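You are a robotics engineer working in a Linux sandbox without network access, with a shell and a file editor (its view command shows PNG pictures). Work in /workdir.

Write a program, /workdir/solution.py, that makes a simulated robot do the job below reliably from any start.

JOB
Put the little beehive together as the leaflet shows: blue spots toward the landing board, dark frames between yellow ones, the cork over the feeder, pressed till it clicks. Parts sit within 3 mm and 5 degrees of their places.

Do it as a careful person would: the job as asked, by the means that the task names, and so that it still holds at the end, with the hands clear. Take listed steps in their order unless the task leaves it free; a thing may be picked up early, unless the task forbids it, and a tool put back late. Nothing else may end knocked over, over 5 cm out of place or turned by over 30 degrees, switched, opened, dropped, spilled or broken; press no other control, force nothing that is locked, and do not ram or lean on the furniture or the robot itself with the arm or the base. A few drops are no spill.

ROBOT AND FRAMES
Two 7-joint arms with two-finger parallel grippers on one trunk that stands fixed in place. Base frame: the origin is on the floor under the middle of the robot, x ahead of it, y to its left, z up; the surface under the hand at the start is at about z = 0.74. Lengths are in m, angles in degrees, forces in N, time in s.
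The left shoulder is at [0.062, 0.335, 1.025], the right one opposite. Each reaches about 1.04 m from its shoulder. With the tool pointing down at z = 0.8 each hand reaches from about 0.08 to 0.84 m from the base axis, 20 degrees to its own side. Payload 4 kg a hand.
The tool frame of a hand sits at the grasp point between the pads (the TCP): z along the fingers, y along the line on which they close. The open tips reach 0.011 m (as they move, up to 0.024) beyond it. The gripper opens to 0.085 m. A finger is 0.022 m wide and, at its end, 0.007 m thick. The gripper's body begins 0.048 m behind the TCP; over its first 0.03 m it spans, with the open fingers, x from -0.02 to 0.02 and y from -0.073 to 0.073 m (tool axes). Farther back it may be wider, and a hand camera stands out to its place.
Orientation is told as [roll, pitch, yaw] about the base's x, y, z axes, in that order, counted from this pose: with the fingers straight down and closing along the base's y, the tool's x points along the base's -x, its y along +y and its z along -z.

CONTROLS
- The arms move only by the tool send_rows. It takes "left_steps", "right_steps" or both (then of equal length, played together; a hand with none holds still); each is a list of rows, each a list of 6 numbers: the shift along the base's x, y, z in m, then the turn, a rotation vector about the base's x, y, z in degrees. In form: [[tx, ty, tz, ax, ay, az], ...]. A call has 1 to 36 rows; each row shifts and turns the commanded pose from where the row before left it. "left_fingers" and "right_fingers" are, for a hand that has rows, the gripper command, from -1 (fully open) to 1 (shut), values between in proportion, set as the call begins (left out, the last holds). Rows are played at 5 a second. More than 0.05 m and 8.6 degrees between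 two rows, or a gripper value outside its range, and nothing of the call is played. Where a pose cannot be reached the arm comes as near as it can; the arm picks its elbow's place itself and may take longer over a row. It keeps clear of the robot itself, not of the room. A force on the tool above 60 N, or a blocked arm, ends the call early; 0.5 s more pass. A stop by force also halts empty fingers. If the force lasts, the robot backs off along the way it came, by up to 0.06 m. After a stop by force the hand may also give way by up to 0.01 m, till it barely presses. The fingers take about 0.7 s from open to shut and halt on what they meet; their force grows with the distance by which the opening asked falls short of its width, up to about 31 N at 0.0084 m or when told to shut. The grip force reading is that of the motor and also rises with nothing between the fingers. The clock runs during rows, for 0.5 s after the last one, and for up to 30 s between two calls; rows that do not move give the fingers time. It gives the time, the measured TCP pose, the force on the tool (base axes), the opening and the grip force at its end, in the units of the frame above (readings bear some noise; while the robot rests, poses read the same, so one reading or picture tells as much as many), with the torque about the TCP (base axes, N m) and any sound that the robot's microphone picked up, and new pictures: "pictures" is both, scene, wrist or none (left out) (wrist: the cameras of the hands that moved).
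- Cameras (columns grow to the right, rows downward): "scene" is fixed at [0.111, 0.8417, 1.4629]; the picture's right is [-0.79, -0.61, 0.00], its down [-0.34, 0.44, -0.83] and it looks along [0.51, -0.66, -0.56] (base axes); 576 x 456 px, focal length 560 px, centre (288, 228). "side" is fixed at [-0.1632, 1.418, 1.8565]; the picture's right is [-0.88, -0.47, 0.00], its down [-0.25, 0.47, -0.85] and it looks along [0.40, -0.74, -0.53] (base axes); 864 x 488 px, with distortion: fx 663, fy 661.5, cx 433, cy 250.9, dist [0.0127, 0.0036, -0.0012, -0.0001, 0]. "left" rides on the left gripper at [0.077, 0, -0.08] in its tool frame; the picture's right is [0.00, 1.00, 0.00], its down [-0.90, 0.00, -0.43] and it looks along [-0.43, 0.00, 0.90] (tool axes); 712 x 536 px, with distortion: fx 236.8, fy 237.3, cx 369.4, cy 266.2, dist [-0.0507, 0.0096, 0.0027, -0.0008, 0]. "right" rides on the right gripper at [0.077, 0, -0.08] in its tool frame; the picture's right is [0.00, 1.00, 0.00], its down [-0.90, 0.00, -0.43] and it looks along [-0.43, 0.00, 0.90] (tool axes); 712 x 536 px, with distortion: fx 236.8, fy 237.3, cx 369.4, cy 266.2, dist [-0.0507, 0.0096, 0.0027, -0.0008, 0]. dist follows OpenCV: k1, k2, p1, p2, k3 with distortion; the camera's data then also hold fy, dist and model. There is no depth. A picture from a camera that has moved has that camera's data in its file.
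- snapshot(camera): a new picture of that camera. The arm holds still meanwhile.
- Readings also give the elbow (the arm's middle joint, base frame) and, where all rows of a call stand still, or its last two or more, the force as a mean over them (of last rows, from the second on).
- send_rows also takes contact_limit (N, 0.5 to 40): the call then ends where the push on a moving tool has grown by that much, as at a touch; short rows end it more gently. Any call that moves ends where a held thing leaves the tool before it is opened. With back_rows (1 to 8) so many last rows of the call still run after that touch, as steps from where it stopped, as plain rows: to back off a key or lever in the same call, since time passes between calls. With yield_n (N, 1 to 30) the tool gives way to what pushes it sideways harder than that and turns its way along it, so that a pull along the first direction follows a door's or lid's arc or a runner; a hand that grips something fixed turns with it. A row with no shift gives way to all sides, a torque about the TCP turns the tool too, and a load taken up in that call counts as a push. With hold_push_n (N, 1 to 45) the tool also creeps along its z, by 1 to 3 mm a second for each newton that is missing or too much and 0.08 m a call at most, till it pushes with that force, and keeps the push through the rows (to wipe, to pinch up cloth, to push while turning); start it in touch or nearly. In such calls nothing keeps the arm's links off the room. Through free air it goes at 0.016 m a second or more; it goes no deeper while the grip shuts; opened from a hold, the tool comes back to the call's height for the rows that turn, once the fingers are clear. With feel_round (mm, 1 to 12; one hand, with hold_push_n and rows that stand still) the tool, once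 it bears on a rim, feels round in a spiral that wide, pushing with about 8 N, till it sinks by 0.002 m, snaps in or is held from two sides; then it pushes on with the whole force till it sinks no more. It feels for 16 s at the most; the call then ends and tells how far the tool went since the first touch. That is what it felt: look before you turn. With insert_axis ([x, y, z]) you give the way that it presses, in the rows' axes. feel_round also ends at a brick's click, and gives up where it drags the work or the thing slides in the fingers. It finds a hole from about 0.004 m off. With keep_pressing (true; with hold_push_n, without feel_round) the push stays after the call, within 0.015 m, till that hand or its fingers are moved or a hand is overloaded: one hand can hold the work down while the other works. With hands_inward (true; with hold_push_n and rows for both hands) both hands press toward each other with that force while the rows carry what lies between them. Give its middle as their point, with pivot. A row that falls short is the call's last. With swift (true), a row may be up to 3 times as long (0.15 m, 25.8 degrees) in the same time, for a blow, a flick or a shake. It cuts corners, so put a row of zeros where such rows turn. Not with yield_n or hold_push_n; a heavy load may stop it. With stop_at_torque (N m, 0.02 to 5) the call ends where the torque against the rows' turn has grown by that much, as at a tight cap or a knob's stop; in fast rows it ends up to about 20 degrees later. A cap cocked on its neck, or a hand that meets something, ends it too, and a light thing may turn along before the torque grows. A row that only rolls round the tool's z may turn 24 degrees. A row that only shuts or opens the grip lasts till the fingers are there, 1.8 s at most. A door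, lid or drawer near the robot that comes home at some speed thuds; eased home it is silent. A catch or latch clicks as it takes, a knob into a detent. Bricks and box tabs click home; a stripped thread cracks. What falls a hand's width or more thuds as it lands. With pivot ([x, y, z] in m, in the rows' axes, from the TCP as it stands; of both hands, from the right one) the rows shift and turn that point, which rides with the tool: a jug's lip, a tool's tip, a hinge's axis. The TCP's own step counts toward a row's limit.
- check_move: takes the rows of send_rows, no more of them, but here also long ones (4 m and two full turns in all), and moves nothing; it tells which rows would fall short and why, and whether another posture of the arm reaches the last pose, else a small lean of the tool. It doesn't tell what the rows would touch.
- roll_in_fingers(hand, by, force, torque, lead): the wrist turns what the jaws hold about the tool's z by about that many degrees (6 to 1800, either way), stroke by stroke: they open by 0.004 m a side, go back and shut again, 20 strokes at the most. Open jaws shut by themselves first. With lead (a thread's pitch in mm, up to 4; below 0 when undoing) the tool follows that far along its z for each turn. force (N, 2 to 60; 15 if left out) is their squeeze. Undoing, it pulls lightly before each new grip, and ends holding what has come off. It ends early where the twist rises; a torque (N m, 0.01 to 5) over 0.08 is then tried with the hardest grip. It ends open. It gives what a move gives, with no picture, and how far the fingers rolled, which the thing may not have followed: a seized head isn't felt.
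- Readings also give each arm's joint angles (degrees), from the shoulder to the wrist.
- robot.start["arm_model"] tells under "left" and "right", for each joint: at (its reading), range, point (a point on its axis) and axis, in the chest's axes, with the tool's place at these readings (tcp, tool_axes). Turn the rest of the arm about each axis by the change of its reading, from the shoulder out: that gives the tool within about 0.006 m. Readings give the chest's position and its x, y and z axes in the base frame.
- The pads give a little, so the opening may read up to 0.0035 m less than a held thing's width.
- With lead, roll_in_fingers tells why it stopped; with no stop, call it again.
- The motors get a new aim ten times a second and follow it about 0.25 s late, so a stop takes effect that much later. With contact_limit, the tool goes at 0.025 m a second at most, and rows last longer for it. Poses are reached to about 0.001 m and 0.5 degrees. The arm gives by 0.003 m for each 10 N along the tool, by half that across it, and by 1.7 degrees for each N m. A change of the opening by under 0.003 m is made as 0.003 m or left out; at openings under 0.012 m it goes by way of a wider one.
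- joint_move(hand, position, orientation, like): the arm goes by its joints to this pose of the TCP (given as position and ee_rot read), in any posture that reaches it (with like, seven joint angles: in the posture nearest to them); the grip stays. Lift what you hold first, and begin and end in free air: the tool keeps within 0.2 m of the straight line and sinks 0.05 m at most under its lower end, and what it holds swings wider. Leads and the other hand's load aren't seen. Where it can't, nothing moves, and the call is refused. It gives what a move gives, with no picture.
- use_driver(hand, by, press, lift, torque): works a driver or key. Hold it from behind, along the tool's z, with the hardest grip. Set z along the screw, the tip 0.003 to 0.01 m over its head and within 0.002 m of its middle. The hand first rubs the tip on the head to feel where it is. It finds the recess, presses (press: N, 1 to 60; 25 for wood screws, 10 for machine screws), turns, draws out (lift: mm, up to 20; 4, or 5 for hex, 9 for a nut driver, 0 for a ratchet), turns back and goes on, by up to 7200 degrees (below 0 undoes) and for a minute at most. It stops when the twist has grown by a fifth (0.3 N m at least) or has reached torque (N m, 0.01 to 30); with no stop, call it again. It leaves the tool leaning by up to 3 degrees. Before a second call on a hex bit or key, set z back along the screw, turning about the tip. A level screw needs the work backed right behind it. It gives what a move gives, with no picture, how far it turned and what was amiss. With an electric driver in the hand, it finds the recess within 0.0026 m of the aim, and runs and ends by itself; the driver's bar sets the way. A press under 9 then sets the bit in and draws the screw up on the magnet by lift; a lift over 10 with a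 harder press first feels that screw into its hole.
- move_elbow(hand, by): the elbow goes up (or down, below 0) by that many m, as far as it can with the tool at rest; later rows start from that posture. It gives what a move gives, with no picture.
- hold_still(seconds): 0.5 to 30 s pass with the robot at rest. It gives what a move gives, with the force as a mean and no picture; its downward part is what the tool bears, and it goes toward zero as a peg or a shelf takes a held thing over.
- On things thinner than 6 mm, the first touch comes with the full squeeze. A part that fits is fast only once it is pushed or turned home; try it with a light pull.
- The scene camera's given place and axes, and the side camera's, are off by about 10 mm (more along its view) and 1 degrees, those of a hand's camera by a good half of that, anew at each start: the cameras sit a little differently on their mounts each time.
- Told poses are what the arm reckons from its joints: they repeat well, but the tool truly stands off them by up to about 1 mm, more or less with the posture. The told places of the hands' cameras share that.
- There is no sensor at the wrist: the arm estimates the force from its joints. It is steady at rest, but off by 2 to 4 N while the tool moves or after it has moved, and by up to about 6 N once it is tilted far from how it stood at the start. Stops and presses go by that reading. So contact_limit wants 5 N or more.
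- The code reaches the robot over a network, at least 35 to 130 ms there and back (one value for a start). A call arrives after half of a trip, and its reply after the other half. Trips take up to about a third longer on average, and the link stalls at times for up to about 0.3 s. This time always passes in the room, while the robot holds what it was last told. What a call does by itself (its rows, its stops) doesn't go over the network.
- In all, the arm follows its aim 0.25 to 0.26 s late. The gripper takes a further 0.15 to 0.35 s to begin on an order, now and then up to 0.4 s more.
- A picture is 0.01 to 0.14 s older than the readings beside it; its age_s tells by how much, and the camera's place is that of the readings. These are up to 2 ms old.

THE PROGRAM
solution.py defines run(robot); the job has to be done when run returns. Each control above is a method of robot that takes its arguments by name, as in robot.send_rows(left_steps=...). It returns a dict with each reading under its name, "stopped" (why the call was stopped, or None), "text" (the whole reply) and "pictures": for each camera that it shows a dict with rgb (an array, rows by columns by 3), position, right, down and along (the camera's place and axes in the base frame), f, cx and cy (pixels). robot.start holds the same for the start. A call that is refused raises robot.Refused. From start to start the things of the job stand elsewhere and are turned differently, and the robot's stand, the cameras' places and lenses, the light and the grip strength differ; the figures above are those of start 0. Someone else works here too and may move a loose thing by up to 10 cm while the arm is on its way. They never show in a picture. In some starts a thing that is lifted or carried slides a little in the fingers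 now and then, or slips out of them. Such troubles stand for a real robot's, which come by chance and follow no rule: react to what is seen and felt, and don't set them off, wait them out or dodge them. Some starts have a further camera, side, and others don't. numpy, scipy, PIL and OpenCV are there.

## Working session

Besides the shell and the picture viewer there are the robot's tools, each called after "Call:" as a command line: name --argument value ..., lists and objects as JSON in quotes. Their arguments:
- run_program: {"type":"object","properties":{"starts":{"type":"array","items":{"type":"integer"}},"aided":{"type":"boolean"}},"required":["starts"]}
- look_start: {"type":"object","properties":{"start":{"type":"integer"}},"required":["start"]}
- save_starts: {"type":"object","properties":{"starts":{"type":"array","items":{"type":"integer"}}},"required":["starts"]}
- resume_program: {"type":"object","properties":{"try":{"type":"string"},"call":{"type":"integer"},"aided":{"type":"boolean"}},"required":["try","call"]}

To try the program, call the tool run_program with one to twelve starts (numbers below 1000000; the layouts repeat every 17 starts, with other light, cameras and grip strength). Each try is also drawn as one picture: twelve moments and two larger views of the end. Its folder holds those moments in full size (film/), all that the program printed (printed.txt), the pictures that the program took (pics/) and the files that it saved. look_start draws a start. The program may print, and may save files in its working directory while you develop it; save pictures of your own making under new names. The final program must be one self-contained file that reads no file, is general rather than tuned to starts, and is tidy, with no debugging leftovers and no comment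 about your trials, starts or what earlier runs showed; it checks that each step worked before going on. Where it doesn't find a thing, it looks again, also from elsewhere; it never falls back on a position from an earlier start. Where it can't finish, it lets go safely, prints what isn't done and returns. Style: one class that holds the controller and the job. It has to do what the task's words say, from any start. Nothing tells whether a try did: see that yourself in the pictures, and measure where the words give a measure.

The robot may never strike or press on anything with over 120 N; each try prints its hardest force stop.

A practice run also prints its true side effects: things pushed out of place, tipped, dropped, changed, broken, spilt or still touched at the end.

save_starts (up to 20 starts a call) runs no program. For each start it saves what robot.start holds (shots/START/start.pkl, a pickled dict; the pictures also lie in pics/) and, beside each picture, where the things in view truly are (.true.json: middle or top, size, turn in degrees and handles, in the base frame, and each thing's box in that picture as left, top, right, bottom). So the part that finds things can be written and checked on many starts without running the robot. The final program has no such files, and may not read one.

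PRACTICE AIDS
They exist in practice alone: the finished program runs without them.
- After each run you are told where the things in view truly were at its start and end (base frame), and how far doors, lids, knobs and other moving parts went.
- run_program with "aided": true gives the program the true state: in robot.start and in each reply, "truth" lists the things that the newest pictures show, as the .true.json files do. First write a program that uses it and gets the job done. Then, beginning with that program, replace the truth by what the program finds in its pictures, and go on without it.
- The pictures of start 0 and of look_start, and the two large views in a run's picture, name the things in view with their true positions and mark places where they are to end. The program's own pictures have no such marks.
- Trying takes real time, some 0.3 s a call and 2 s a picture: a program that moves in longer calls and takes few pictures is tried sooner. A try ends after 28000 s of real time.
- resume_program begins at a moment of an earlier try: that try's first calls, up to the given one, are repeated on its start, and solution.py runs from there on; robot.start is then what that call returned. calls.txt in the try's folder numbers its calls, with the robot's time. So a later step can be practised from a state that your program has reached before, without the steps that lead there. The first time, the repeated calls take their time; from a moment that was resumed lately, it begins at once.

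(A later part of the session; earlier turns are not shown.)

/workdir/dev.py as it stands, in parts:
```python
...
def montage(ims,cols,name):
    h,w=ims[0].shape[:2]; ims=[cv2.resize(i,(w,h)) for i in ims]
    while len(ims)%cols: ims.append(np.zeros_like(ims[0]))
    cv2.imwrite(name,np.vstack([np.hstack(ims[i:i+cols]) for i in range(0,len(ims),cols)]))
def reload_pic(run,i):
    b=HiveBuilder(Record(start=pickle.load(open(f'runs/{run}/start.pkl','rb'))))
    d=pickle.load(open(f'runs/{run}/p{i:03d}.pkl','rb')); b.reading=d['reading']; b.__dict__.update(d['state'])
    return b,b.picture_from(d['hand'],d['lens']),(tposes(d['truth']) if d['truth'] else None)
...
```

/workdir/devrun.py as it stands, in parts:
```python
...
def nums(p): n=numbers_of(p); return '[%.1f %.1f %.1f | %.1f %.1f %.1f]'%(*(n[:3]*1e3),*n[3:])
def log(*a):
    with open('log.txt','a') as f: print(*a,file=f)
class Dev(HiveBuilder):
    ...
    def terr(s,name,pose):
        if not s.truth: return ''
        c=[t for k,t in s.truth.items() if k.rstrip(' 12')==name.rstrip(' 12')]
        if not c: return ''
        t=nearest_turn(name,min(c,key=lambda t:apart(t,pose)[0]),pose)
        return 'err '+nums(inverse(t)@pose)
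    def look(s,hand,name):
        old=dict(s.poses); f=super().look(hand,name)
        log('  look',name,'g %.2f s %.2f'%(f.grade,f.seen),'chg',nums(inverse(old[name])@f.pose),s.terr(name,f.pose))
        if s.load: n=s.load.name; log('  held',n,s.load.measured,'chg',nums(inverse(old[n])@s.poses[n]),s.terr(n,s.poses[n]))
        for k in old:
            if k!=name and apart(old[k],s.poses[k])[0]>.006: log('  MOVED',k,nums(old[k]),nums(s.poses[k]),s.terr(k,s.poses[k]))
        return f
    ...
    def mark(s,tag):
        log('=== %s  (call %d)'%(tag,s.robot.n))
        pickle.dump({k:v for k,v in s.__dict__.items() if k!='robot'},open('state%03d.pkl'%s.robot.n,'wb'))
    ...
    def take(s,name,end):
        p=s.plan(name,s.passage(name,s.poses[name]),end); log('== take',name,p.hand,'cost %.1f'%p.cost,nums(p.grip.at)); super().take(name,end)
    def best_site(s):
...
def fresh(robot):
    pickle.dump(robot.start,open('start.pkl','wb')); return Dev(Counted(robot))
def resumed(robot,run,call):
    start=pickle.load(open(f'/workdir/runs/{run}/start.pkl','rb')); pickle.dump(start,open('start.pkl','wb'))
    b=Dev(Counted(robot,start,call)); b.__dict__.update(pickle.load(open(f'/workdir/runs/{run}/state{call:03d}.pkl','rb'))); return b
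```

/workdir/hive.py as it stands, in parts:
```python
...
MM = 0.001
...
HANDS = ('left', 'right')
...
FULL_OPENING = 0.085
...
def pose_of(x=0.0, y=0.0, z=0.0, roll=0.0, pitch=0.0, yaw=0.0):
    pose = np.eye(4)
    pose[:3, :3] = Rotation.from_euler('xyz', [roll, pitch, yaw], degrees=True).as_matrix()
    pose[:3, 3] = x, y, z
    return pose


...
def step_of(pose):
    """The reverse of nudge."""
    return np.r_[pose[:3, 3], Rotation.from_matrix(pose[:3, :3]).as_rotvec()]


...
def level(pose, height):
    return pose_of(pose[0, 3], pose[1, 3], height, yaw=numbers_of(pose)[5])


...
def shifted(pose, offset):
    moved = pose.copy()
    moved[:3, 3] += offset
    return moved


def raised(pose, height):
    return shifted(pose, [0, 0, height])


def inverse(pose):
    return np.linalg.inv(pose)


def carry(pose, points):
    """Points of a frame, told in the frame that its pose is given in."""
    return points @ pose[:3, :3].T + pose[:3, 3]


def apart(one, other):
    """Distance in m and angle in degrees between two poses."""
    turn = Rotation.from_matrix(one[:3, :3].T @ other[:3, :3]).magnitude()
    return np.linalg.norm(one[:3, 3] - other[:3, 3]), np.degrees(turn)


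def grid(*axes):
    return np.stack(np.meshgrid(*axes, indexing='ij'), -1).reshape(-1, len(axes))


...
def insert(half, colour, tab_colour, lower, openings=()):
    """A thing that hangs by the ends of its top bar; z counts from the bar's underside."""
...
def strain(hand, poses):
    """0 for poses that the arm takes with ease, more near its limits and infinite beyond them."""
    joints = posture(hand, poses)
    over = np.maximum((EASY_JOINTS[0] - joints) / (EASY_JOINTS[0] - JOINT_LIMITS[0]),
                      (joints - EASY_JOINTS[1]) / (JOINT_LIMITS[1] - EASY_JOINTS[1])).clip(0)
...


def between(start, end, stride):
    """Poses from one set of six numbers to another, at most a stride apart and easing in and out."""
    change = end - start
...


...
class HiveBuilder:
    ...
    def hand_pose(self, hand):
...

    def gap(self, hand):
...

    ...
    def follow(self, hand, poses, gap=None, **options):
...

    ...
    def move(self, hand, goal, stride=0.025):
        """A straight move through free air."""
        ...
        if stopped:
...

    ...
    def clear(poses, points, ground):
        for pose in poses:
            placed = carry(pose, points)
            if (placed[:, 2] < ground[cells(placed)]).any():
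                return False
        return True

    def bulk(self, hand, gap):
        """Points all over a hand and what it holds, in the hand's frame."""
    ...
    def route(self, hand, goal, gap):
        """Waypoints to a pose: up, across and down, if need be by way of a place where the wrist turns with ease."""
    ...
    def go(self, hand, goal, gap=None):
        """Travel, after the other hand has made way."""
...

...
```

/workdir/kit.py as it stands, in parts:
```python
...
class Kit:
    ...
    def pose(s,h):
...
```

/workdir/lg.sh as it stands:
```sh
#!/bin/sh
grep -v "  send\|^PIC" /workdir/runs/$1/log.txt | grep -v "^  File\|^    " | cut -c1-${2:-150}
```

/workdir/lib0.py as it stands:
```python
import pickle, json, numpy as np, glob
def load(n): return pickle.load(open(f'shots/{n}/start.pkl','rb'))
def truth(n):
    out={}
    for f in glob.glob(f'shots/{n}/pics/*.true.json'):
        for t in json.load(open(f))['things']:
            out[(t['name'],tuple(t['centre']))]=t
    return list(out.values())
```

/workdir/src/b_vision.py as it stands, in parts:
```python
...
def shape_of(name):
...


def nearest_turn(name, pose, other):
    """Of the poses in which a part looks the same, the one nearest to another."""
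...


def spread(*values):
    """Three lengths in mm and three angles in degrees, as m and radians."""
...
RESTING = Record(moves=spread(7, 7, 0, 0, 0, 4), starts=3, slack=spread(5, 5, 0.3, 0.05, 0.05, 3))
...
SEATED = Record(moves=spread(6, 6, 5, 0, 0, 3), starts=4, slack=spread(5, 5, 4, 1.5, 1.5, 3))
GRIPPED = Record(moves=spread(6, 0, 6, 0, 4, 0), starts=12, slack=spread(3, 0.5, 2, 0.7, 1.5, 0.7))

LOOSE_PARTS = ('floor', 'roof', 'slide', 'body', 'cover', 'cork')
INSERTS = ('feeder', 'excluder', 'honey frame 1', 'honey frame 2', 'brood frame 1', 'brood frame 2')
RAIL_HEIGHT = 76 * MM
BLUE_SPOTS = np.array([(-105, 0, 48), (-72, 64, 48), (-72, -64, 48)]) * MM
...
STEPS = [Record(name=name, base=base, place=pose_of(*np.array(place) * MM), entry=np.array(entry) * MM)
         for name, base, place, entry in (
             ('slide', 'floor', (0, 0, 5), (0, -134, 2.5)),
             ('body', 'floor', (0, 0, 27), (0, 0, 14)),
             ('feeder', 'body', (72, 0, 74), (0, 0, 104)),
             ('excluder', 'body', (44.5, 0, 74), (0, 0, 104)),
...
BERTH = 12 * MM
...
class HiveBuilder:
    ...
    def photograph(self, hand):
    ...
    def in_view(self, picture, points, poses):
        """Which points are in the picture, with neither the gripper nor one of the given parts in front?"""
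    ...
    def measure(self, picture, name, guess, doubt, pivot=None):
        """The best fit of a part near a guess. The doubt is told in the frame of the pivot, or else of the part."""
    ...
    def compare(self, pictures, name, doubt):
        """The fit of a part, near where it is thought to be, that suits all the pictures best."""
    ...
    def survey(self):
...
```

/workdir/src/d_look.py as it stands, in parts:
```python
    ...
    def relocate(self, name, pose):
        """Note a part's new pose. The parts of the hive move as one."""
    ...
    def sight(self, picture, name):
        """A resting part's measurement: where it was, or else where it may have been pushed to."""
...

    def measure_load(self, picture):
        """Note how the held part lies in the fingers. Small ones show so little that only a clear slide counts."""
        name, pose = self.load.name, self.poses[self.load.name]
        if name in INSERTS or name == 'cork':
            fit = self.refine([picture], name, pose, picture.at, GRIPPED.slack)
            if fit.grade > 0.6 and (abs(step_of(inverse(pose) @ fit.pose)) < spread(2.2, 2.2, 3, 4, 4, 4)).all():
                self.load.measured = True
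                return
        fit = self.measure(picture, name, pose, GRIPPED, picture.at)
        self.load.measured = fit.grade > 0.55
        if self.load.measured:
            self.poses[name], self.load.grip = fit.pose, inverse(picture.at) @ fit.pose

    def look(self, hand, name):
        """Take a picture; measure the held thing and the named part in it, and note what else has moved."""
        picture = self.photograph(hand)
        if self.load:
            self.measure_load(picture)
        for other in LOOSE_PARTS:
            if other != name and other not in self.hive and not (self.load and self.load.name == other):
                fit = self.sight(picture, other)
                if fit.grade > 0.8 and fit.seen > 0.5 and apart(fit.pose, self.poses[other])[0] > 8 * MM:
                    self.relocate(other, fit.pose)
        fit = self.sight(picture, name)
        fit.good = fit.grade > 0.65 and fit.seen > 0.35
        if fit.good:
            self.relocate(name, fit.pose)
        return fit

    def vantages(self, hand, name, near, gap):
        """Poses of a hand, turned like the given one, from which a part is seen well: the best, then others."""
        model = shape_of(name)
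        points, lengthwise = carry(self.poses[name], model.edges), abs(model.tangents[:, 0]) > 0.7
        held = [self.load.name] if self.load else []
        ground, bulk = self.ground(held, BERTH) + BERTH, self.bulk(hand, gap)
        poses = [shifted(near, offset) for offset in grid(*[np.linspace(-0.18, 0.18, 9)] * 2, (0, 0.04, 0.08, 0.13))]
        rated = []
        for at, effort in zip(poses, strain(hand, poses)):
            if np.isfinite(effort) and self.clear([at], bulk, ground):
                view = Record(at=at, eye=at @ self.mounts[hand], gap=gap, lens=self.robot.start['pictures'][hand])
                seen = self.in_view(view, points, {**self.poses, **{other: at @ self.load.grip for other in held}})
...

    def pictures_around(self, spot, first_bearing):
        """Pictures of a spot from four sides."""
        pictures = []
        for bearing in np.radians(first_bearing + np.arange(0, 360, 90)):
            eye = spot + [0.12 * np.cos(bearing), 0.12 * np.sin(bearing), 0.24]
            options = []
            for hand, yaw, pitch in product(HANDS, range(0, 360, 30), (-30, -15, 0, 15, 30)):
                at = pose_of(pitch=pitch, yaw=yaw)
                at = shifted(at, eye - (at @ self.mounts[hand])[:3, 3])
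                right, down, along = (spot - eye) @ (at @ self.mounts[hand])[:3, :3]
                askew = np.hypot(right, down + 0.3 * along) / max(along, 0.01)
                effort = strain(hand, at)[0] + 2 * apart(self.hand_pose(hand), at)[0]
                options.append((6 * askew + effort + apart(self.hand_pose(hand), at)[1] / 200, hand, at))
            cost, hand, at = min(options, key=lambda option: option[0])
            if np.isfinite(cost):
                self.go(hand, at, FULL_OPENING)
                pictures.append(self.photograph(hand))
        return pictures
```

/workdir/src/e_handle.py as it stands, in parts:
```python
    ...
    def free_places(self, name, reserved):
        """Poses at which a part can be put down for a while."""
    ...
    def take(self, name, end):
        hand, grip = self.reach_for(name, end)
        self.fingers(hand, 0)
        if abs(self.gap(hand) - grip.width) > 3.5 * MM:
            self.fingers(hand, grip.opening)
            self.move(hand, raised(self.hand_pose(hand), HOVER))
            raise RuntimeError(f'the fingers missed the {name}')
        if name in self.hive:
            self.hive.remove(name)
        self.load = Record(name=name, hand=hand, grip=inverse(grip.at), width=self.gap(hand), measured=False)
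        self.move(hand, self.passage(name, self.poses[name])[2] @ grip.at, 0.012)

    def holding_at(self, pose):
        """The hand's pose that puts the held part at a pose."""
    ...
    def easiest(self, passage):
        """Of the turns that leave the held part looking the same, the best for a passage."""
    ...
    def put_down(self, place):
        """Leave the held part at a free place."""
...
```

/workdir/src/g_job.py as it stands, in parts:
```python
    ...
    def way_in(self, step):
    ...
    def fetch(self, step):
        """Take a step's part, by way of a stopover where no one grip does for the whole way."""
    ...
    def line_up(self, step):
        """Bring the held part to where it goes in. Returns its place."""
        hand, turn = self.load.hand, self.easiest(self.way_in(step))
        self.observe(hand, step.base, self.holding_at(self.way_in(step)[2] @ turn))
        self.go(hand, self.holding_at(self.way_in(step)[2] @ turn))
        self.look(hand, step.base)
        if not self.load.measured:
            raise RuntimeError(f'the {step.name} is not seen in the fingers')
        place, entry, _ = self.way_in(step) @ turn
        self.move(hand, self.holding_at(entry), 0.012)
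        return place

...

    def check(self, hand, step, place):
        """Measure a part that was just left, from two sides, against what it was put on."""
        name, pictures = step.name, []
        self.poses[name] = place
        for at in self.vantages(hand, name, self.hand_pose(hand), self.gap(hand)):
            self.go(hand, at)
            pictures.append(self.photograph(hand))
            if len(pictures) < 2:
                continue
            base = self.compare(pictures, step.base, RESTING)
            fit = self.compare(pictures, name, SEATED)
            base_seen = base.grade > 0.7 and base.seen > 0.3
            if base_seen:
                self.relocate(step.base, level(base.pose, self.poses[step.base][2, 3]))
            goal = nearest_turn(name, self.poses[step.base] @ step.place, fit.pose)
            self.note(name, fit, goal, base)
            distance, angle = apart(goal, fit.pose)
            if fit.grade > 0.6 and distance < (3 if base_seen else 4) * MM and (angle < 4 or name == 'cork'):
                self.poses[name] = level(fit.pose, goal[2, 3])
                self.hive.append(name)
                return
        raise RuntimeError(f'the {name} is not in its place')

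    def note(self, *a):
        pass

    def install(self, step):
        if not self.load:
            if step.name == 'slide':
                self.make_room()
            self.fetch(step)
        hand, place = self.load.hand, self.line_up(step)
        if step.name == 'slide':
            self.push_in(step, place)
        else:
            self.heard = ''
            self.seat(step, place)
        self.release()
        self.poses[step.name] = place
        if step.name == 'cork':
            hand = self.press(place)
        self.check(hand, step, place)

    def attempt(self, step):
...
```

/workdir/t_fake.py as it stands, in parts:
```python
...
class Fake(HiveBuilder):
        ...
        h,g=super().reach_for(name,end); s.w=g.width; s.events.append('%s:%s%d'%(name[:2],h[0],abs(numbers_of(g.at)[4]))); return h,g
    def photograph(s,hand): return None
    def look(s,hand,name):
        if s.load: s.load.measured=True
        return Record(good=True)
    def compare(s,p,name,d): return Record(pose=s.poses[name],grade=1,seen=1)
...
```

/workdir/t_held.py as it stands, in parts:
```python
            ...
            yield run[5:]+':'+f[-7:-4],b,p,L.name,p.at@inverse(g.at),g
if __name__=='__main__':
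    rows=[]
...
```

```bash
cd /workdir; python - <<'E'
import re
def sub(f,a,b):
    s=open(f).read(); assert s.count(a)==1,(f,a,s.count(a)); open(f,'w').write(s.replace(a,b))
f='src/d_look.py'
s=open(f).read()
a=s.index('    def measure_load'); b=s.index('    def pictures_around')
s=s[:a]+'''    def measure_load(self, picture):
        """Note how far the held part has slid in the fingers, from how it looked when it was taken."""
        load, pivot = self.load, level(picture.at, picture.at[2, 3])
        looked = picture.at @ load.semblance
        fit = self.measure(picture, load.name, looked, GRIPPED, pivot)
        slide = fit.pose @ inverse(looked)
        slid = (abs(step_of(inverse(pivot) @ slide @ pivot)) > spread(1.5, 1.5, 2, 2, 1.5, 2)).any()
        load.measured = fit.grade > 0.5
        load.grip = inverse(picture.at) @ (slide if slid and load.measured else np.eye(4)) @ picture.at @ load.taken
        self.poses[load.name] = picture.at @ load.grip

    def keep_track(self, picture, but=None):
        """Note the parts that a picture shows to have been moved."""
        hive = [name for name in self.hive if name in ('floor', 'body', 'cover', 'roof')][-1]
        for name in LOOSE_PARTS:
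            if name != but and (name == hive or name not in self.hive) and not (self.load and self.load.name == name):
                fit = self.sight(picture, name)
                if fit.grade > 0.8 and fit.seen > 0.5 and apart(fit.pose, self.poses[name])[0] > 8 * MM:
                    self.relocate(name, fit.pose)

    def look(self, hand, name):
        """Take a picture and measure the held thing and the named part in it. Tells whether the part was seen well."""
        picture = self.photograph(hand)
        if self.load:
            self.measure_load(picture)
        self.keep_track(picture, name)
        fit = self.sight(picture, name)
        confirmed = fit.grade > 0.85 and fit.seen > 0.2 and apart(fit.pose, self.poses[name])[0] < 3 * MM
        if fit.grade > 0.65 and fit.seen > 0.35:
            self.relocate(name, fit.pose)
            return True
        return confirmed

    def share_seen(self, hand, name, at, gap):
        """From 0 to 1, how much of a part's lengthwise and crosswise edges a hand would see from a pose."""
        model = shape_of(name)
        view = Record(at=at, eye=at @ self.mounts[hand], gap=gap, lens=self.robot.start['pictures'][hand])
        held = {self.load.name: at @ self.load.grip} if self.load else {}
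        seen = self.in_view(view, carry(self.poses[name], model.edges), {**self.poses, **held})
        lengthwise = abs(model.tangents[:, 0]) > 0.7
        return (seen.mean() + min(seen[lengthwise].mean(), seen[~lengthwise].mean())) / 2

    def vantages(self, hand, names, near, gap):
        """Poses of a hand, turned like the given one, from which some parts are seen well: the best, then others."""
        ground, bulk = self.ground([self.load.name] if self.load else [], BERTH) + BERTH, self.bulk(hand, gap)
        points = carry(self.poses[names[0]], shape_of(names[0]).edges)
        poses = [shifted(near, offset) for offset in grid(*[np.linspace(-0.18, 0.18, 9)] * 2, (0, 0.04, 0.08, 0.13, 0.19))]
        rated = []
        for at, effort in zip(poses, strain(hand, poses)):
            if np.isfinite(effort) and self.clear([at], bulk, ground):
                share = sum(self.share_seen(hand, name, at, gap) for name in names)
                distance = np.linalg.norm(points - (at @ self.mounts[hand])[:3, 3], axis=1).mean()
                rated.append((distance / 0.12 + apart(at, near)[0] / 0.15 + 0.2 * effort - 6 * share, at))
        chosen = []
        for _, at in sorted(rated, key=lambda entry: entry[0]):
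            if all(apart(at, other)[0] > 0.07 for other in chosen):
                chosen.append(at)
        return chosen[:3]

    def observe(self, hand, name, near, gap=None):
        """Measure a part from a pose of the hand if that has a good view, and else from places near it."""
        def places():
            if self.share_seen(hand, name, near, gap or self.gap(hand)) > 0.5:
                yield near
            yield from self.vantages(hand, [name], near, gap or self.gap(hand))

        for at in places():
            self.go(hand, at, gap)
            if self.look(hand, name):
                return
        raise RuntimeError(f'the {name} is not where it was')

'''
open(f,'w').write(s.rstrip('\n')+'\n')
sub('src/b_vision.py',"GRIPPED = Record(moves=spread(6, 0, 6, 0, 4, 0), starts=12, slack=spread(3, 0.5, 2, 0.7, 1.5, 0.7))",
"""TAKEN = Record(moves=spread(1, 1, 2, 0, 0, 0), starts=1, slack=spread(2, 1, 2, 0.7, 1, 0.7))
GRIPPED = Record(moves=spread(1.5, 0, 10, 0, 10, 0), starts=12, slack=spread(0.7, 0.2, 3, 0.2, 1.5, 0.2))""")
sub('src/e_handle.py',"""        self.load = Record(name=name, hand=hand, grip=inverse(grip.at), width=self.gap(hand), measured=False)
""","""        picture, taken = self.photograph(hand), inverse(grip.at)
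        semblance = inverse(picture.at) @ self.measure(picture, name, picture.at @ taken, TAKEN, picture.at).pose
        self.load = Record(name=name, hand=hand, width=self.gap(hand), taken=taken, grip=taken, semblance=semblance)
""")
f='src/g_job.py'
sub(f,"""        self.go(hand, self.holding_at(self.way_in(step)[2] @ turn))
        self.look(hand, step.base)
        if not""","""        hover = self.holding_at(self.way_in(step)[2] @ turn)
        if apart(self.hand_pose(hand), hover)[0] > 8 * MM:
            self.go(hand, hover)
            self.look(hand, step.base)
        if not""")
s=open(f).read(); a=s.index('    def check('); b=s.index('    def note(')
s=s[:a]+'''    def is_seated(self, step, pictures):
        """Measure a part against what it was put on, and count it to the hive if it sits right."""
        name = step.name
        self.poses[name] = nearest_turn(name, self.poses[step.base] @ step.place, self.poses[name])
        base, fit = self.compare(pictures, step.base, RESTING), self.compare(pictures, name, SEATED)
        base_seen = base.grade > 0.7 and base.seen > 0.3
        if base_seen:
            self.relocate(step.base, level(base.pose, self.poses[step.base][2, 3]))
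        goal = nearest_turn(name, self.poses[step.base] @ step.place, fit.pose)
        self.note(name, fit, goal, base)
        distance, angle = apart(goal, fit.pose)
        allowed = 3 * MM if base_seen else 4 * MM if name in HIDING_PARTS else 0
        if fit.grade > 0.5 and distance < allowed and (angle < 4 or name == 'cork'):
            self.poses[name] = level(fit.pose, goal[2, 3])
            self.hive.append(name)
        return name in self.hive

    def check(self, hand, step):
        """Look at a part that was just left from two sides, and in doubt from a third."""
        pictures, names = [], [step.name] if step.name in HIDING_PARTS else [step.name, step.base]
        for at in self.vantages(hand, names, self.hand_pose(hand), self.gap(hand)):
            self.go(hand, at)
            pictures.append(self.photograph(hand))
            self.keep_track(pictures[-1], step.name)
            if len(pictures) > 1 and self.is_seated(step, pictures):
                return
        raise RuntimeError(f'the {step.name} is not in its place')

'''+s[b:]
s=s.replace("self.check(hand, step, place)","self.check(hand, step)")
open(f,'w').write(s)
sub('src/b_vision.py',"RAIL_HEIGHT = 76 * MM","HIDING_PARTS = ('body', 'cover', 'roof')\nRAIL_HEIGHT = 76 * MM")
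sub('devrun.py',"""        old=dict(s.poses); f=super().look(hand,name)
        log('  look',name,'g %.2f s %.2f'%(f.grade,f.seen),'chg',nums(inverse(old[name])@f.pose),s.terr(name,f.pose))""","""        old=dict(s.poses); f=super().look(hand,name)
        log('  look',name,f,'g %.2f s %.2f'%(s.lastfit.grade,s.lastfit.seen),'chg',nums(inverse(old[name])@s.poses[name]),s.terr(name,s.poses[name]))""")
sub('devrun.py',"    def look(s,hand,name):","    def sight(s,picture,name): s.lastfit=super().sight(picture,name); return s.lastfit\n    def look(s,hand,name):")
sub('devrun.py',"if k!=name and apart","if k!=name and not(s.load and s.load.name==k) and not(k in s.hive and name in s.hive) and apart")
sub('t_fake.py',"        return Record(good=True)","        return True\n    def keep_track(s,*a): pass\n    def measure(s,p,name,guess,*a): return Record(pose=guess,grade=1,seen=1)")
sub('t_fake.py',"    def photograph(s,hand): return None","    def photograph(s,hand): return Record(at=s.hand_pose(hand))")
E
./build.sh; timeout 300 python t_fake.py 3 16 2>&1 | cut -c1-250
cat > sol_drop.py <<'E'
import sys; sys.path.insert(0,'/workdir')
from devrun import *
def ring(b,spot,height,tag,radius=.05):
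    opts=[]
    for hand,yaw in product(HANDS,range(0,360,15)):
        at=pose_of(yaw=yaw); at=shifted(at,np.r_[spot[:2],height]-(at@b.mounts[hand])[:3,3])
        ps=[shifted(at,[radius*np.cos(a),radius*np.sin(a),0]) for a in np.arange(8)*np.pi/4]
        opts.append((strain(hand,ps).max()+apart(b.hand_pose(hand),at)[0]+apart(b.hand_pose(hand),at)[1]/200,hand,ps))
    c,hand,ps=min(opts,key=lambda o:o[0]); log('RING',tag,'first',b.npic+1,'cost %.1f'%c,spot)
    for p in ps: b.go(hand,p,FULL_OPENING); b.photograph(hand)
def drop(b,st,share):
    b.mark('DROP %s %.2f'%(st.name,share)); b.fetch(st); hand=b.load.hand; turn=b.easiest(b.way_in(st))
    way=b.route(hand,b.holding_at(b.way_in(st)[2]@turn),0)
    poses=[p for o,t in zip(way,way[1:]) if (o!=t).any() for p in between(o,t,.025)]
    d=np.cumsum([apart(a,c)[0] for a,c in zip([b.hand_pose(hand)]+poses,poses)]); k=int(np.searchsorted(d,share*d[-1]))
    b.follow(hand,poses[:k+1]); b.look(hand,st.base); load=b.load; b.load=None
    b.follow(hand,poses[k+1:k+4] or poses[-1:],load.width+.004)
    spot=b.poses[st.name][:3,3].copy(); b.move(hand,raised(b.hand_pose(hand),.03)); b.photograph(hand)
    del b.poses[st.name]
    ring(b,spot,b.table+.35,st.name)
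    log('TRUTH',[(t['name'],t['centre'],t['yaw'],t['tilt']) for t in b.raw if t['tilt']>3 or st.name.split()[0] in t['name']])
def run(robot):
    try:
        b=fresh(robot); b.survey(); rng=np.random.default_rng(int(abs(b.poses['floor'][0,3])*1e6))
        for st in STEPS[:2]: b.attempt(st)
        b.fetch(STEPS[2]); b.attempt(STEPS[2]) if rng.random()<.5 else b.put_down(b.free_places('feeder',None)[0])
        todo=[st for st in STEPS[2:8] if st.name not in b.hive]; rng.shuffle(todo)
        for st,share in zip(todo,(.97,.85,.65,.45,.25)):
            try: drop(b,st,share+rng.uniform(-.05,.03))
            except RuntimeError as e:
                log('ERR',e)
                if b.load: break
    except Exception: log(traceback.format_exc())
E
cp sol_drop.py solution.py
```

```text
3 ok t506 cpu26 worst1.7 sl:r0 co:r0 fl:l0 sl:r0 bo:l0 fe:l0 ex:l0 ho:l0 ho:l14 br:l0 br:r13 co:r14 co:r27 ro:l0
16 ok t456 cpu28 worst2.3 co:r14 fl:l0 sl:l0 bo:l0 fe:l14 ex:l0 ho:l0 ho:l0 br:l0 br:l0 co:l14 co:l0 ro:l0
```

Call:
run_program --starts '[29,30,31,37]' --aided true

```text
start 29: the program ran to its end; ended at 357 s after 214 calls; force stops 0; side effects: none; picture: runs/023_start29/film.png
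truly, at the start (base frame, m): hive floor middle [0.605, 0.141, 0.756], turned -93.0 degrees; floor slide middle [0.374, 0.083, 0.752], turned -67.0 degrees; hive body middle [0.413, 0.324, 0.791], turned 93.0 degrees; honey frame middle [0.37, -0.067, 0.793], turned -90.0 degrees; brood frame middle [0.37, -0.152, 0.793], turned -90.0 degrees; brood frame middle [0.37, -0.277, 0.793], turned -90.0 degrees; honey frame middle [0.37, -0.235, 0.793], turned -90.0 degrees; queen excluder middle [0.37, -0.193, 0.794], turned -90.0 degrees; hive feeder middle [0.37, -0.109, 0.794], turned -90.0 degrees; inner cover middle [0.61, -0.161, 0.755], turned -18.0 degrees; hive roof middle [0.594, 0.427, 0.778], turned 96.0 degrees; feed cork middle [0.558, -0.351, 0.752], turned 127.0 degrees
truly, at the end (base frame, m): hive floor middle [0.61, 0.123, 0.756], turned -94.0 degrees; floor slide middle [0.585, 0.106, 0.757], turned -94.0 degrees; hive body middle [0.61, 0.104, 0.818], turned -94.0 degrees; honey frame middle [0.407, 0.1, 0.75], turned 129.0 degrees; brood frame middle [0.612, 0.111, 0.841], turned -82.0 degrees; brood frame middle [0.37, -0.277, 0.793], turned -90.0 degrees; honey frame middle [0.374, -0.235, 0.793], turned -90.0 degrees; queen excluder middle [0.614, 0.079, 0.853], turned 107.0 degrees; hive feeder middle [0.497, -0.021, 0.784], turned -88.0 degrees; inner cover middle [0.61, -0.161, 0.755], turned -18.0 degrees; hive roof middle [0.594, 0.427, 0.778], turned 96.0 degrees; feed cork middle [0.558, -0.351, 0.752], turned 127.0 degrees

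start 30: the program ran to its end; ended at 358 s after 188 calls; force stops 0; side effects: none; picture: runs/023_start30/film.png
truly, at the start (base frame, m): hive floor middle [0.661, 0.097, 0.756], turned -74.0 degrees; floor slide middle [0.416, 0.092, 0.752], turned -11.0 degrees; hive body middle [0.443, 0.388, 0.791], turned 32.0 degrees; honey frame middle [0.42, -0.117, 0.793], turned -90.0 degrees; brood frame middle [0.42, -0.202, 0.793], turned -90.0 degrees; brood frame middle [0.42, -0.327, 0.793], turned -90.0 degrees; honey frame middle [0.42, -0.285, 0.793], turned -90.0 degrees; queen excluder middle [0.42, -0.243, 0.794], turned -90.0 degrees; hive feeder middle [0.42, -0.159, 0.794], turned -90.0 degrees; inner cover middle [0.731, -0.199, 0.755], turned -4.0 degrees; hive roof middle [0.68, 0.443, 0.778], turned -100.0 degrees; feed cork middle [0.562, -0.276, 0.752], turned 111.0 degrees; leaflet middle [0.904, 0.303, 0.873], turned -94.0 degrees
truly, at the end (base frame, m): hive floor middle [0.619, 0.139, 0.756], turned -77.0 degrees; floor slide middle [0.6, 0.116, 0.757], turned -77.0 degrees; hive body middle [0.623, 0.122, 0.818], turned -77.0 degrees; honey frame middle [0.473, 0.046, 0.75], turned -142.0 degrees; brood frame middle [0.606, 0.19, 0.823], turned -75.0 degrees; brood frame middle [0.621, 0.131, 0.818], turned 102.0 degrees; honey frame middle [0.417, -0.285, 0.793], turned -91.0 degrees; queen excluder middle [0.42, -0.243, 0.794], turned -90.0 degrees; hive feeder middle [0.638, 0.052, 0.819], turned -77.0 degrees; inner cover middle [0.731, -0.199, 0.755], turned -4.0 degrees; hive roof middle [0.68, 0.443, 0.778], turned -100.0 degrees; feed cork middle [0.562, -0.276, 0.752], turned 111.0 degrees

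start 31: the program ran to its end; ended at 375 s after 226 calls; force stops 0; side effects: none; picture: runs/023_start31/film.png
truly, at the start (base frame, m): hive floor middle [0.633, 0.159, 0.756], turned -93.0 degrees; floor slide middle [0.454, 0.143, 0.752], turned -93.0 degrees; hive body middle [0.437, 0.366, 0.791], turned 95.0 degrees; honey frame middle [0.42, -0.017, 0.793], turned -90.0 degrees; brood frame middle [0.42, -0.102, 0.793], turned -90.0 degrees; brood frame middle [0.42, -0.227, 0.793], turned -90.0 degrees; honey frame middle [0.42, -0.185, 0.793], turned -90.0 degrees; queen excluder middle [0.42, -0.143, 0.794], turned -90.0 degrees; hive feeder middle [0.42, -0.059, 0.794], turned -90.0 degrees; inner cover middle [0.647, -0.113, 0.755], turned -69.0 degrees; hive roof middle [0.653, 0.462, 0.778], turned -68.0 degrees; feed cork middle [0.511, -0.26, 0.752], turned 174.0 degrees
truly, at the end (base frame, m): hive floor middle [0.635, 0.158, 0.756], turned -93.0 degrees; floor slide middle [0.61, 0.14, 0.757], turned -93.0 degrees; hive body middle [0.634, 0.139, 0.818], turned -93.0 degrees; honey frame middle [0.51, 0.088, 0.785], turned -148.0 degrees; brood frame middle [0.642, 0.136, 0.872], turned -92.0 degrees; brood frame middle [0.429, -0.143, 0.836], turned -90.0 degrees; honey frame middle [0.638, 0.213, 0.818], turned -93.0 degrees; queen excluder middle [0.562, -0.022, 0.754], turned -73.0 degrees; hive feeder middle [0.631, 0.067, 0.819], turned -93.0 degrees; inner cover middle [0.647, -0.113, 0.755], turned -69.0 degrees; hive roof middle [0.653, 0.462, 0.778], turned -68.0 degrees; feed cork middle [0.511, -0.26, 0.752], turned 174.0 degrees

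start 37: the program ran to its end; ended at 191 s after 76 calls; force stops 0; side effects: hive slide is still touched; picture: runs/023_start37/film.png
truly, at the start (base frame, m): hive floor middle [0.677, 0.083, 0.756], turned 4.0 degrees; floor slide middle [0.422, 0.097, 0.752], turned -85.0 degrees; hive body middle [0.422, 0.408, 0.791], turned -94.0 degrees; honey frame middle [0.42, -0.067, 0.793], turned -90.0 degrees; brood frame middle [0.42, -0.152, 0.793], turned -90.0 degrees; brood frame middle [0.42, -0.277, 0.793], turned -90.0 degrees; honey frame middle [0.42, -0.235, 0.793], turned -90.0 degrees; queen excluder middle [0.42, -0.193, 0.794], turned -90.0 degrees; hive feeder middle [0.42, -0.109, 0.794], turned -90.0 degrees; inner cover middle [0.696, -0.123, 0.755], turned 29.0 degrees; hive roof middle [0.648, 0.32, 0.778], turned -86.0 degrees; feed cork middle [0.534, -0.295, 0.752], turned -50.0 degrees
truly, at the end (base frame, m): hive floor middle [0.568, 0.095, 0.756], turned 3.0 degrees; floor slide middle [0.576, -0.062, 0.792], turned 3.0 degrees; hive body middle [0.422, 0.408, 0.791], turned -94.0 degrees; honey frame middle [0.42, -0.067, 0.793], turned -90.0 degrees; brood frame middle [0.42, -0.152, 0.793], turned -90.0 degrees; brood frame middle [0.42, -0.277, 0.793], turned -90.0 degrees; honey frame middle [0.42, -0.235, 0.793], turned -90.0 degrees; queen excluder middle [0.42, -0.193, 0.794], turned -90.0 degrees; hive feeder middle [0.42, -0.109, 0.794], turned -90.0 degrees; inner cover middle [0.78, -0.14, 0.755], turned 45.0 degrees; hive roof middle [0.648, 0.32, 0.778], turned -86.0 degrees; feed cork middle [0.534, -0.295, 0.752], turned -50.0 degrees
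```

```bash
cd /workdir; for s in 29 30 31; do echo "#### $s"; ./lg.sh 023_start$s 330 | grep "DROP\|RING\|TRUTH\|ERR\|TROUBLE\|Error" ; done; for s in 29 30 31 37; do ./lg.sh 023_start$s 130 | grep held| cut -c7- | sed 's/True //' | awk '{printf "%s\n",$0}' | grep -v "chg \[-\?0.[0-9] -\?0.[0-9] -\?0.[0-9] .*err \[-\?[01].[0-9] -\?[01].[0-9] -\?[01].[0-9] | -\?0.[0-9] -\?0.[0-9]" ; done; tail -22 runs/023_start37/log.txt | cut -c1-150
```

```text
#### 29
=== DROP excluder 0.97  (call 95)
RING excluder first 34 cost 0.1 [0.6039 0.0613 0.9583]
TRUTH [('queen excluder', [0.61, 0.06, 0.868], -94.0, 19)]
=== DROP brood frame 2 0.82  (call 123)
RING brood frame 2 first 46 cost 0.1 [0.5706 0.0705 0.9581]
TRUTH [('brood frame', [0.612, 0.111, 0.841], -82.0, 8), ('brood frame', [0.37, -0.277, 0.793], -90.0, 0), ('queen excluder', [0.615, 0.077, 0.853], 105.0, 130)]
=== DROP honey frame 2 0.66  (call 151)
RING honey frame 2 first 58 cost 0.2 [0.5199 0.0265 0.9583]
TRUTH [('honey frame', [0.407, 0.1, 0.75], 129.0, 90), ('brood frame', [0.612, 0.111, 0.841], -82.0, 8), ('honey frame', [0.37, -0.235, 0.793], -90.0, 0), ('queen excluder', [0.614, 0.079, 0.853], 107.0, 130)]
=== DROP feeder 0.47  (call 179)
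RING feeder first 70 cost 0.2 [ 0.468  -0.0514  0.9563]
TRUTH [('honey frame', [0.407, 0.1, 0.75], 129.0, 90), ('brood frame', [0.612, 0.111, 0.841], -82.0, 8), ('queen excluder', [0.614, 0.079, 0.853], 107.0, 130), ('hive feeder', [0.497, -0.021, 0.784], -88.0, 0)]
=== DROP honey frame 1 0.27  (call 207)
ERR the honey frame 1 left the fingers
#### 30
=== DROP brood frame 2 0.99  (call 94)
RING brood frame 2 first 35 cost 0.5 [0.6225 0.1315 0.9544]
TRUTH [('brood frame', [0.42, -0.202, 0.793], -90.0, 0), ('brood frame', [0.621, 0.131, 0.818], 102.0, 0)]
=== DROP brood frame 1 0.83  (call 125)
RING brood frame 1 first 47 cost 0.1 [0.587  0.1102 0.958 ]
TRUTH [('brood frame', [0.606, 0.19, 0.823], -75.0, 5), ('brood frame', [0.621, 0.131, 0.818], 102.0, 0)]
=== DROP honey frame 2 0.61  (call 153)
ERR the honey frame 2 left the fingers
=== DROP excluder 0.40  (call 160)
ERR there is no grip for the excluder
=== DROP honey frame 1 0.26  (call 160)
RING honey frame 1 first 61 cost 0.1 [ 0.4513 -0.0655  0.9584]
TRUTH [('honey frame', [0.473, 0.046, 0.75], -142.0, 90), ('brood frame', [0.606, 0.19, 0.823], -75.0, 5), ('honey frame', [0.417, -0.285, 0.793], -91.0, 0)]
#### 31
=== DROP honey frame 1 0.99  (call 86)
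RING honey frame 1 first 33 cost 0.1 [0.6363 0.2139 0.9556]
TRUTH [('honey frame', [0.42, -0.017, 0.793], -90.0, 0), ('honey frame', [0.638, 0.213, 0.818], -93.0, 0)]
=== DROP brood frame 2 0.83  (call 114)
RING brood frame 2 first 45 cost 0.1 [0.5954 0.1032 0.959 ]
TRUTH [('brood frame', [0.642, 0.136, 0.872], -92.0, 25), ('brood frame', [0.42, -0.227, 0.793], -90.0, 0)]
=== DROP excluder 0.61  (call 142)
RING excluder first 57 cost 0.2 [ 0.5383 -0.0055  0.9578]
TRUTH [('brood frame', [0.642, 0.136, 0.872], -92.0, 25), ('queen excluder', [0.569, 0.031, 0.784], -94.0, 3)]
=== DROP honey frame 2 0.41  (call 170)
RING honey frame 2 first 69 cost 0.1 [0.4882 0.0259 0.9581]
TRUTH [('honey frame', [0.51, 0.088, 0.785], -148.0, 0), ('brood frame', [0.642, 0.136, 0.872], -92.0, 25), ('honey frame', [0.638, 0.213, 0.818], -93.0, 0), ('queen excluder', [0.562, -0.022, 0.754], -73.0, 76)]
=== DROP brood frame 1 0.20  (call 198)
RING brood frame 1 first 81 cost 0.3 [ 0.4466 -0.1728  0.9572]
TRUTH [('brood frame', [0.642, 0.136, 0.872], -92.0, 25), ('brood frame', [0.429, -0.143, 0.836], -90.0, 46), ('queen excluder', [0.562, -0.022, 0.754], -73.0, 76)]
 body chg [0.0 0.0 -0.0 | -0.0 0.0 -0.0] err [-1.2 0.9 2.1 | -0.0 -0.3 -0.2]
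 feeder chg [-0.0 2.0 -2.1 | 0.7 0.0 -0.0] err [0.2 0.8 -3.2 | 0.8 0.0 -0.0]
 excluder chg [-0.0 0.7 2.7 | 4.0 0.0 -0.0] err [0.3 0.1 2.3 | 4.2 -0.1 -0.3]
 brood frame 2 chg [-0.1 -1.5 0.4 | 0.8 0.0 -0.1] err [0.6 -1.6 0.1 | 0.7 0.0 0.4]
 feeder chg [0.0 0.0 0.0 | 0.0 0.0 0.0] err [0.7 -2.0 -0.7 | 0.1 0.1 0.6]
 body chg [-0.0 0.0 0.0 | 0.0 0.0 -0.0] err [0.2 0.4 2.4 | -0.0 -0.2 -0.5]
 brood frame 2 chg [0.0 0.6 -3.7 | 0.3 -0.0 -0.0] err [-0.1 1.5 1.4 | 0.4 -0.0 0.4]
 brood frame 1 chg [0.0 -1.2 -0.3 | 0.6 -0.0 0.0] err [0.0 -1.0 -1.0 | 0.5 0.1 -0.2]
 feeder chg [0.1 0.6 -0.3 | 1.8 -0.0 0.0] err [-0.5 1.5 -0.7 | 1.7 0.1 -0.3]
 honey frame 1 chg [-0.0 0.5 -0.7 | -3.1 0.0 0.0] err [-0.1 0.6 -1.4 | -3.4 0.0 0.1]
 brood frame 2 chg [-0.1 -0.8 0.4 | -2.1 0.0 -0.1] err [0.1 0.6 0.0 | -2.1 0.2 0.2]
 excluder chg [0.1 2.9 0.7 | 5.5 -0.0 0.1] err [0.4 3.8 1.8 | 5.4 0.2 0.5]
 honey frame 2 chg [0.0 -1.1 1.0 | -3.1 -0.0 0.0] err [-0.1 -0.2 1.1 | -3.1 -0.1 -0.1]
 brood frame 1 chg [0.0 0.2 -1.6 | -3.4 -0.0 0.0] err [0.2 1.4 -1.8 | -3.3 -0.1 -0.3]
!!! TROUBLE the floor is not where it was
=== after trouble  (call 76)
Traceback (most recent call last):
  File "solution.py", line 25, in run
    for st in STEPS[:2]: b.attempt(st)
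                         ~~~~~~~~~^^^^
  File "/workdir/hive.py", line 1331, in attempt
    return self.install(step)
           ~~~~~~~~~~~~^^^^^^
  File "/workdir/devrun.py", line 44, in install
    try: super().install(step)
         ~~~~~~~~~~~~~~~^^^^^^
  File "/workdir/hive.py", line 1316, in install
    hand, place = self.load.hand, self.line_up(step)
                                  ~~~~~~~~~~~~^^^^^^
  File "/workdir/hive.py", line 1231, in line_up
    self.observe(hand, step.base, self.holding_at(self.way_in(step)[2] @ turn))
    ~~~~~~~~~~~~^^^^^^^^^^^^^^^^^^^^^^^^^^^^^^^^^^^^^^^^^^^^^^^^^^^^^^^^^^^^^^^
  File "/workdir/hive.py", line 971, in observe
    raise RuntimeError(f'the {name} is not where it was')
RuntimeError: the floor is not where it was
```

```bash
cd /workdir; cat > t_ring.py <<'E'
from dev import *
import re,sys
def rings(pref):
    out=[]
    for run in sorted(glob.glob(f'runs/{pref}*')):
        for l in open(run+'/log.txt'):
            m=re.match(r'RING (.*) first (\d+) cost \S+ \[(.*)\]',l)
            if m: out.append((run[5:],m[1],int(m[2]),np.array(m[3].split(),float)))
    return out
if __name__=='__main__':
    ims=[]
    for run,name,k,spot in rings(sys.argv[1]):
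        b,p,T=reload_pic(run,k); im=(255*(p.lens['rgb'][40:400,130:610,::-1]/255.)**.8).astype(np.uint8).copy()
        cv2.putText(im,f'{run[-2:]} {name} {k}',(5,20),0,.6,(0,0,255),2); ims.append(im)
    montage(ims,4,'pics/m.png')
E
python t_ring.py 023; grep -A30 "take slide" runs/023_start37/log.txt | cut -c1-150 | head -24
```

```text
== take slide right cost 0.4 [0.0 -92.5 28.0 | 0.0 0.0 -90.0]
  send l 11 None  [359.8 559.5 1099.3 | 0.2 0.0 -143.0] F [-1.3, 0.4, 1.8] g 0.0852 J [-56, 10, -22, 86, 4, 84, -3]  
  send r 20 0.036000000000000004  [353.5 91.3 802.0 | 0.1 -0.2 -175.3] F [-0.3, -0.8, -0.6] g 0.0355 J [37, 48, -31, 90, 29, 50, -74]  
PIC 11 right [353.5 91.3 802.0 | 0.1 -0.2 -175.3] t 90.2
  look slide True g 0.91 s 0.82 chg [0.2 0.8 0.0 | 0.0 0.0 0.0] err [0.3 0.1 -0.3 | 0.0 0.0 -0.3]
  send r 2 None  [354.2 90.5 792.4 | 0.1 -0.2 -175.3] F [0.0, 0.7, -0.6] g 0.0355 J [37, 49, -30, 90, 30, 49, -74]  
  send r 14 None {'contact_limit': 8} [354.3 91.6 767.3 | 0.1 -0.2 -175.3] F [-0.4, 1.3, 1.0] g 0.0355 J [38, 51, -29, 91, 32, 47, -75]  
  send r 3 0  [354.3 91.7 767.3 | 0.0 -0.1 -175.3] F [-0.1, 1.3, 1.0] g 0.0139 J [38, 51, -29, 91, 32, 46, -76]  
PIC 12 right [354.3 91.7 767.3 | 0.0 -0.1 -175.3] t 96.4
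  send r 4 None  [353.0 91.0 781.4 | 0.0 0.1 -175.3] F [0.1, 1.0, -1.5] g 0.0139 J [38, 50, -30, 91, 31, 48, -75]  
  send r 36 None  [635.6 -409.9 781.5 | 0.1 0.2 -105.0] F [1.3, 0.1, -1.0] g 0.0139 J [-31, 63, -49, 74, 48, 64, 52]  
PIC 13 right [635.6 -409.9 781.5 | 0.1 0.2 -105.0] t 105.7
  look rack False g 0.00 s 0.00 chg [-0.0 0.0 0.0 | 0.0 0.0 0.0] 
  held slide True chg [-0.0 0.0 -0.0 | 0.0 0.0 -0.0] err [0.3 0.8 -0.2 | 0.2 -0.1 -0.0]
  send r 2 None  [635.8 -410.1 781.8 | 0.1 0.2 -105.0] F [1.4, 0.2, -1.0] g 0.0139 J [-31, 63, -49, 74, 48, 64, 52]  
  send r 15 None {'contact_limit': 5} [636.2 -409.0 767.2 | 0.1 0.2 -105.0] F [1.0, 0.6, 1.3] g 0.0139 J [-31, 64, -48, 75, 49, 63, 51] stopped in row
  LOWER high -0.2
  send r 3 0.0209  [636.2 -409.0 767.1 | 0.1 0.2 -105.0] F [1.0, 0.7, 1.2] g 0.0211 J [-31, 64, -48, 75, 49, 63, 51]  
  send r 5 None  [636.1 -409.0 802.2 | 0.1 0.2 -105.0] F [0.8, 0.0, 0.2] g 0.0211 J [-31, 61, -50, 74, 47, 66, 53]  
SITE [574.4 99.3 739.7 | 0.0 0.0 4.1] False ['cover']
== take cover right cost 0.5 [-5.8 0.0 41.9 | 0.0 14.0 180.0]
  send r 9 0.04  [690.7 -125.4 816.7 | 0.0 14.0 -150.7] F [0.4, -0.2, -0.2] g 0.0401 J [-2, 57, -39, 71, 40, 50, -13]  
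PIC 14 right [690.7 -125.4 816.7 | 0.0 14.0 -150.7] t 117.6
  look cover True g 0.95 s 0.73 chg [82.6 -32.7 0.0 | 0.0 0.0 -0.5] err [0.4 0.3 -0.3 | 0.0 0.0 -0.2]
```

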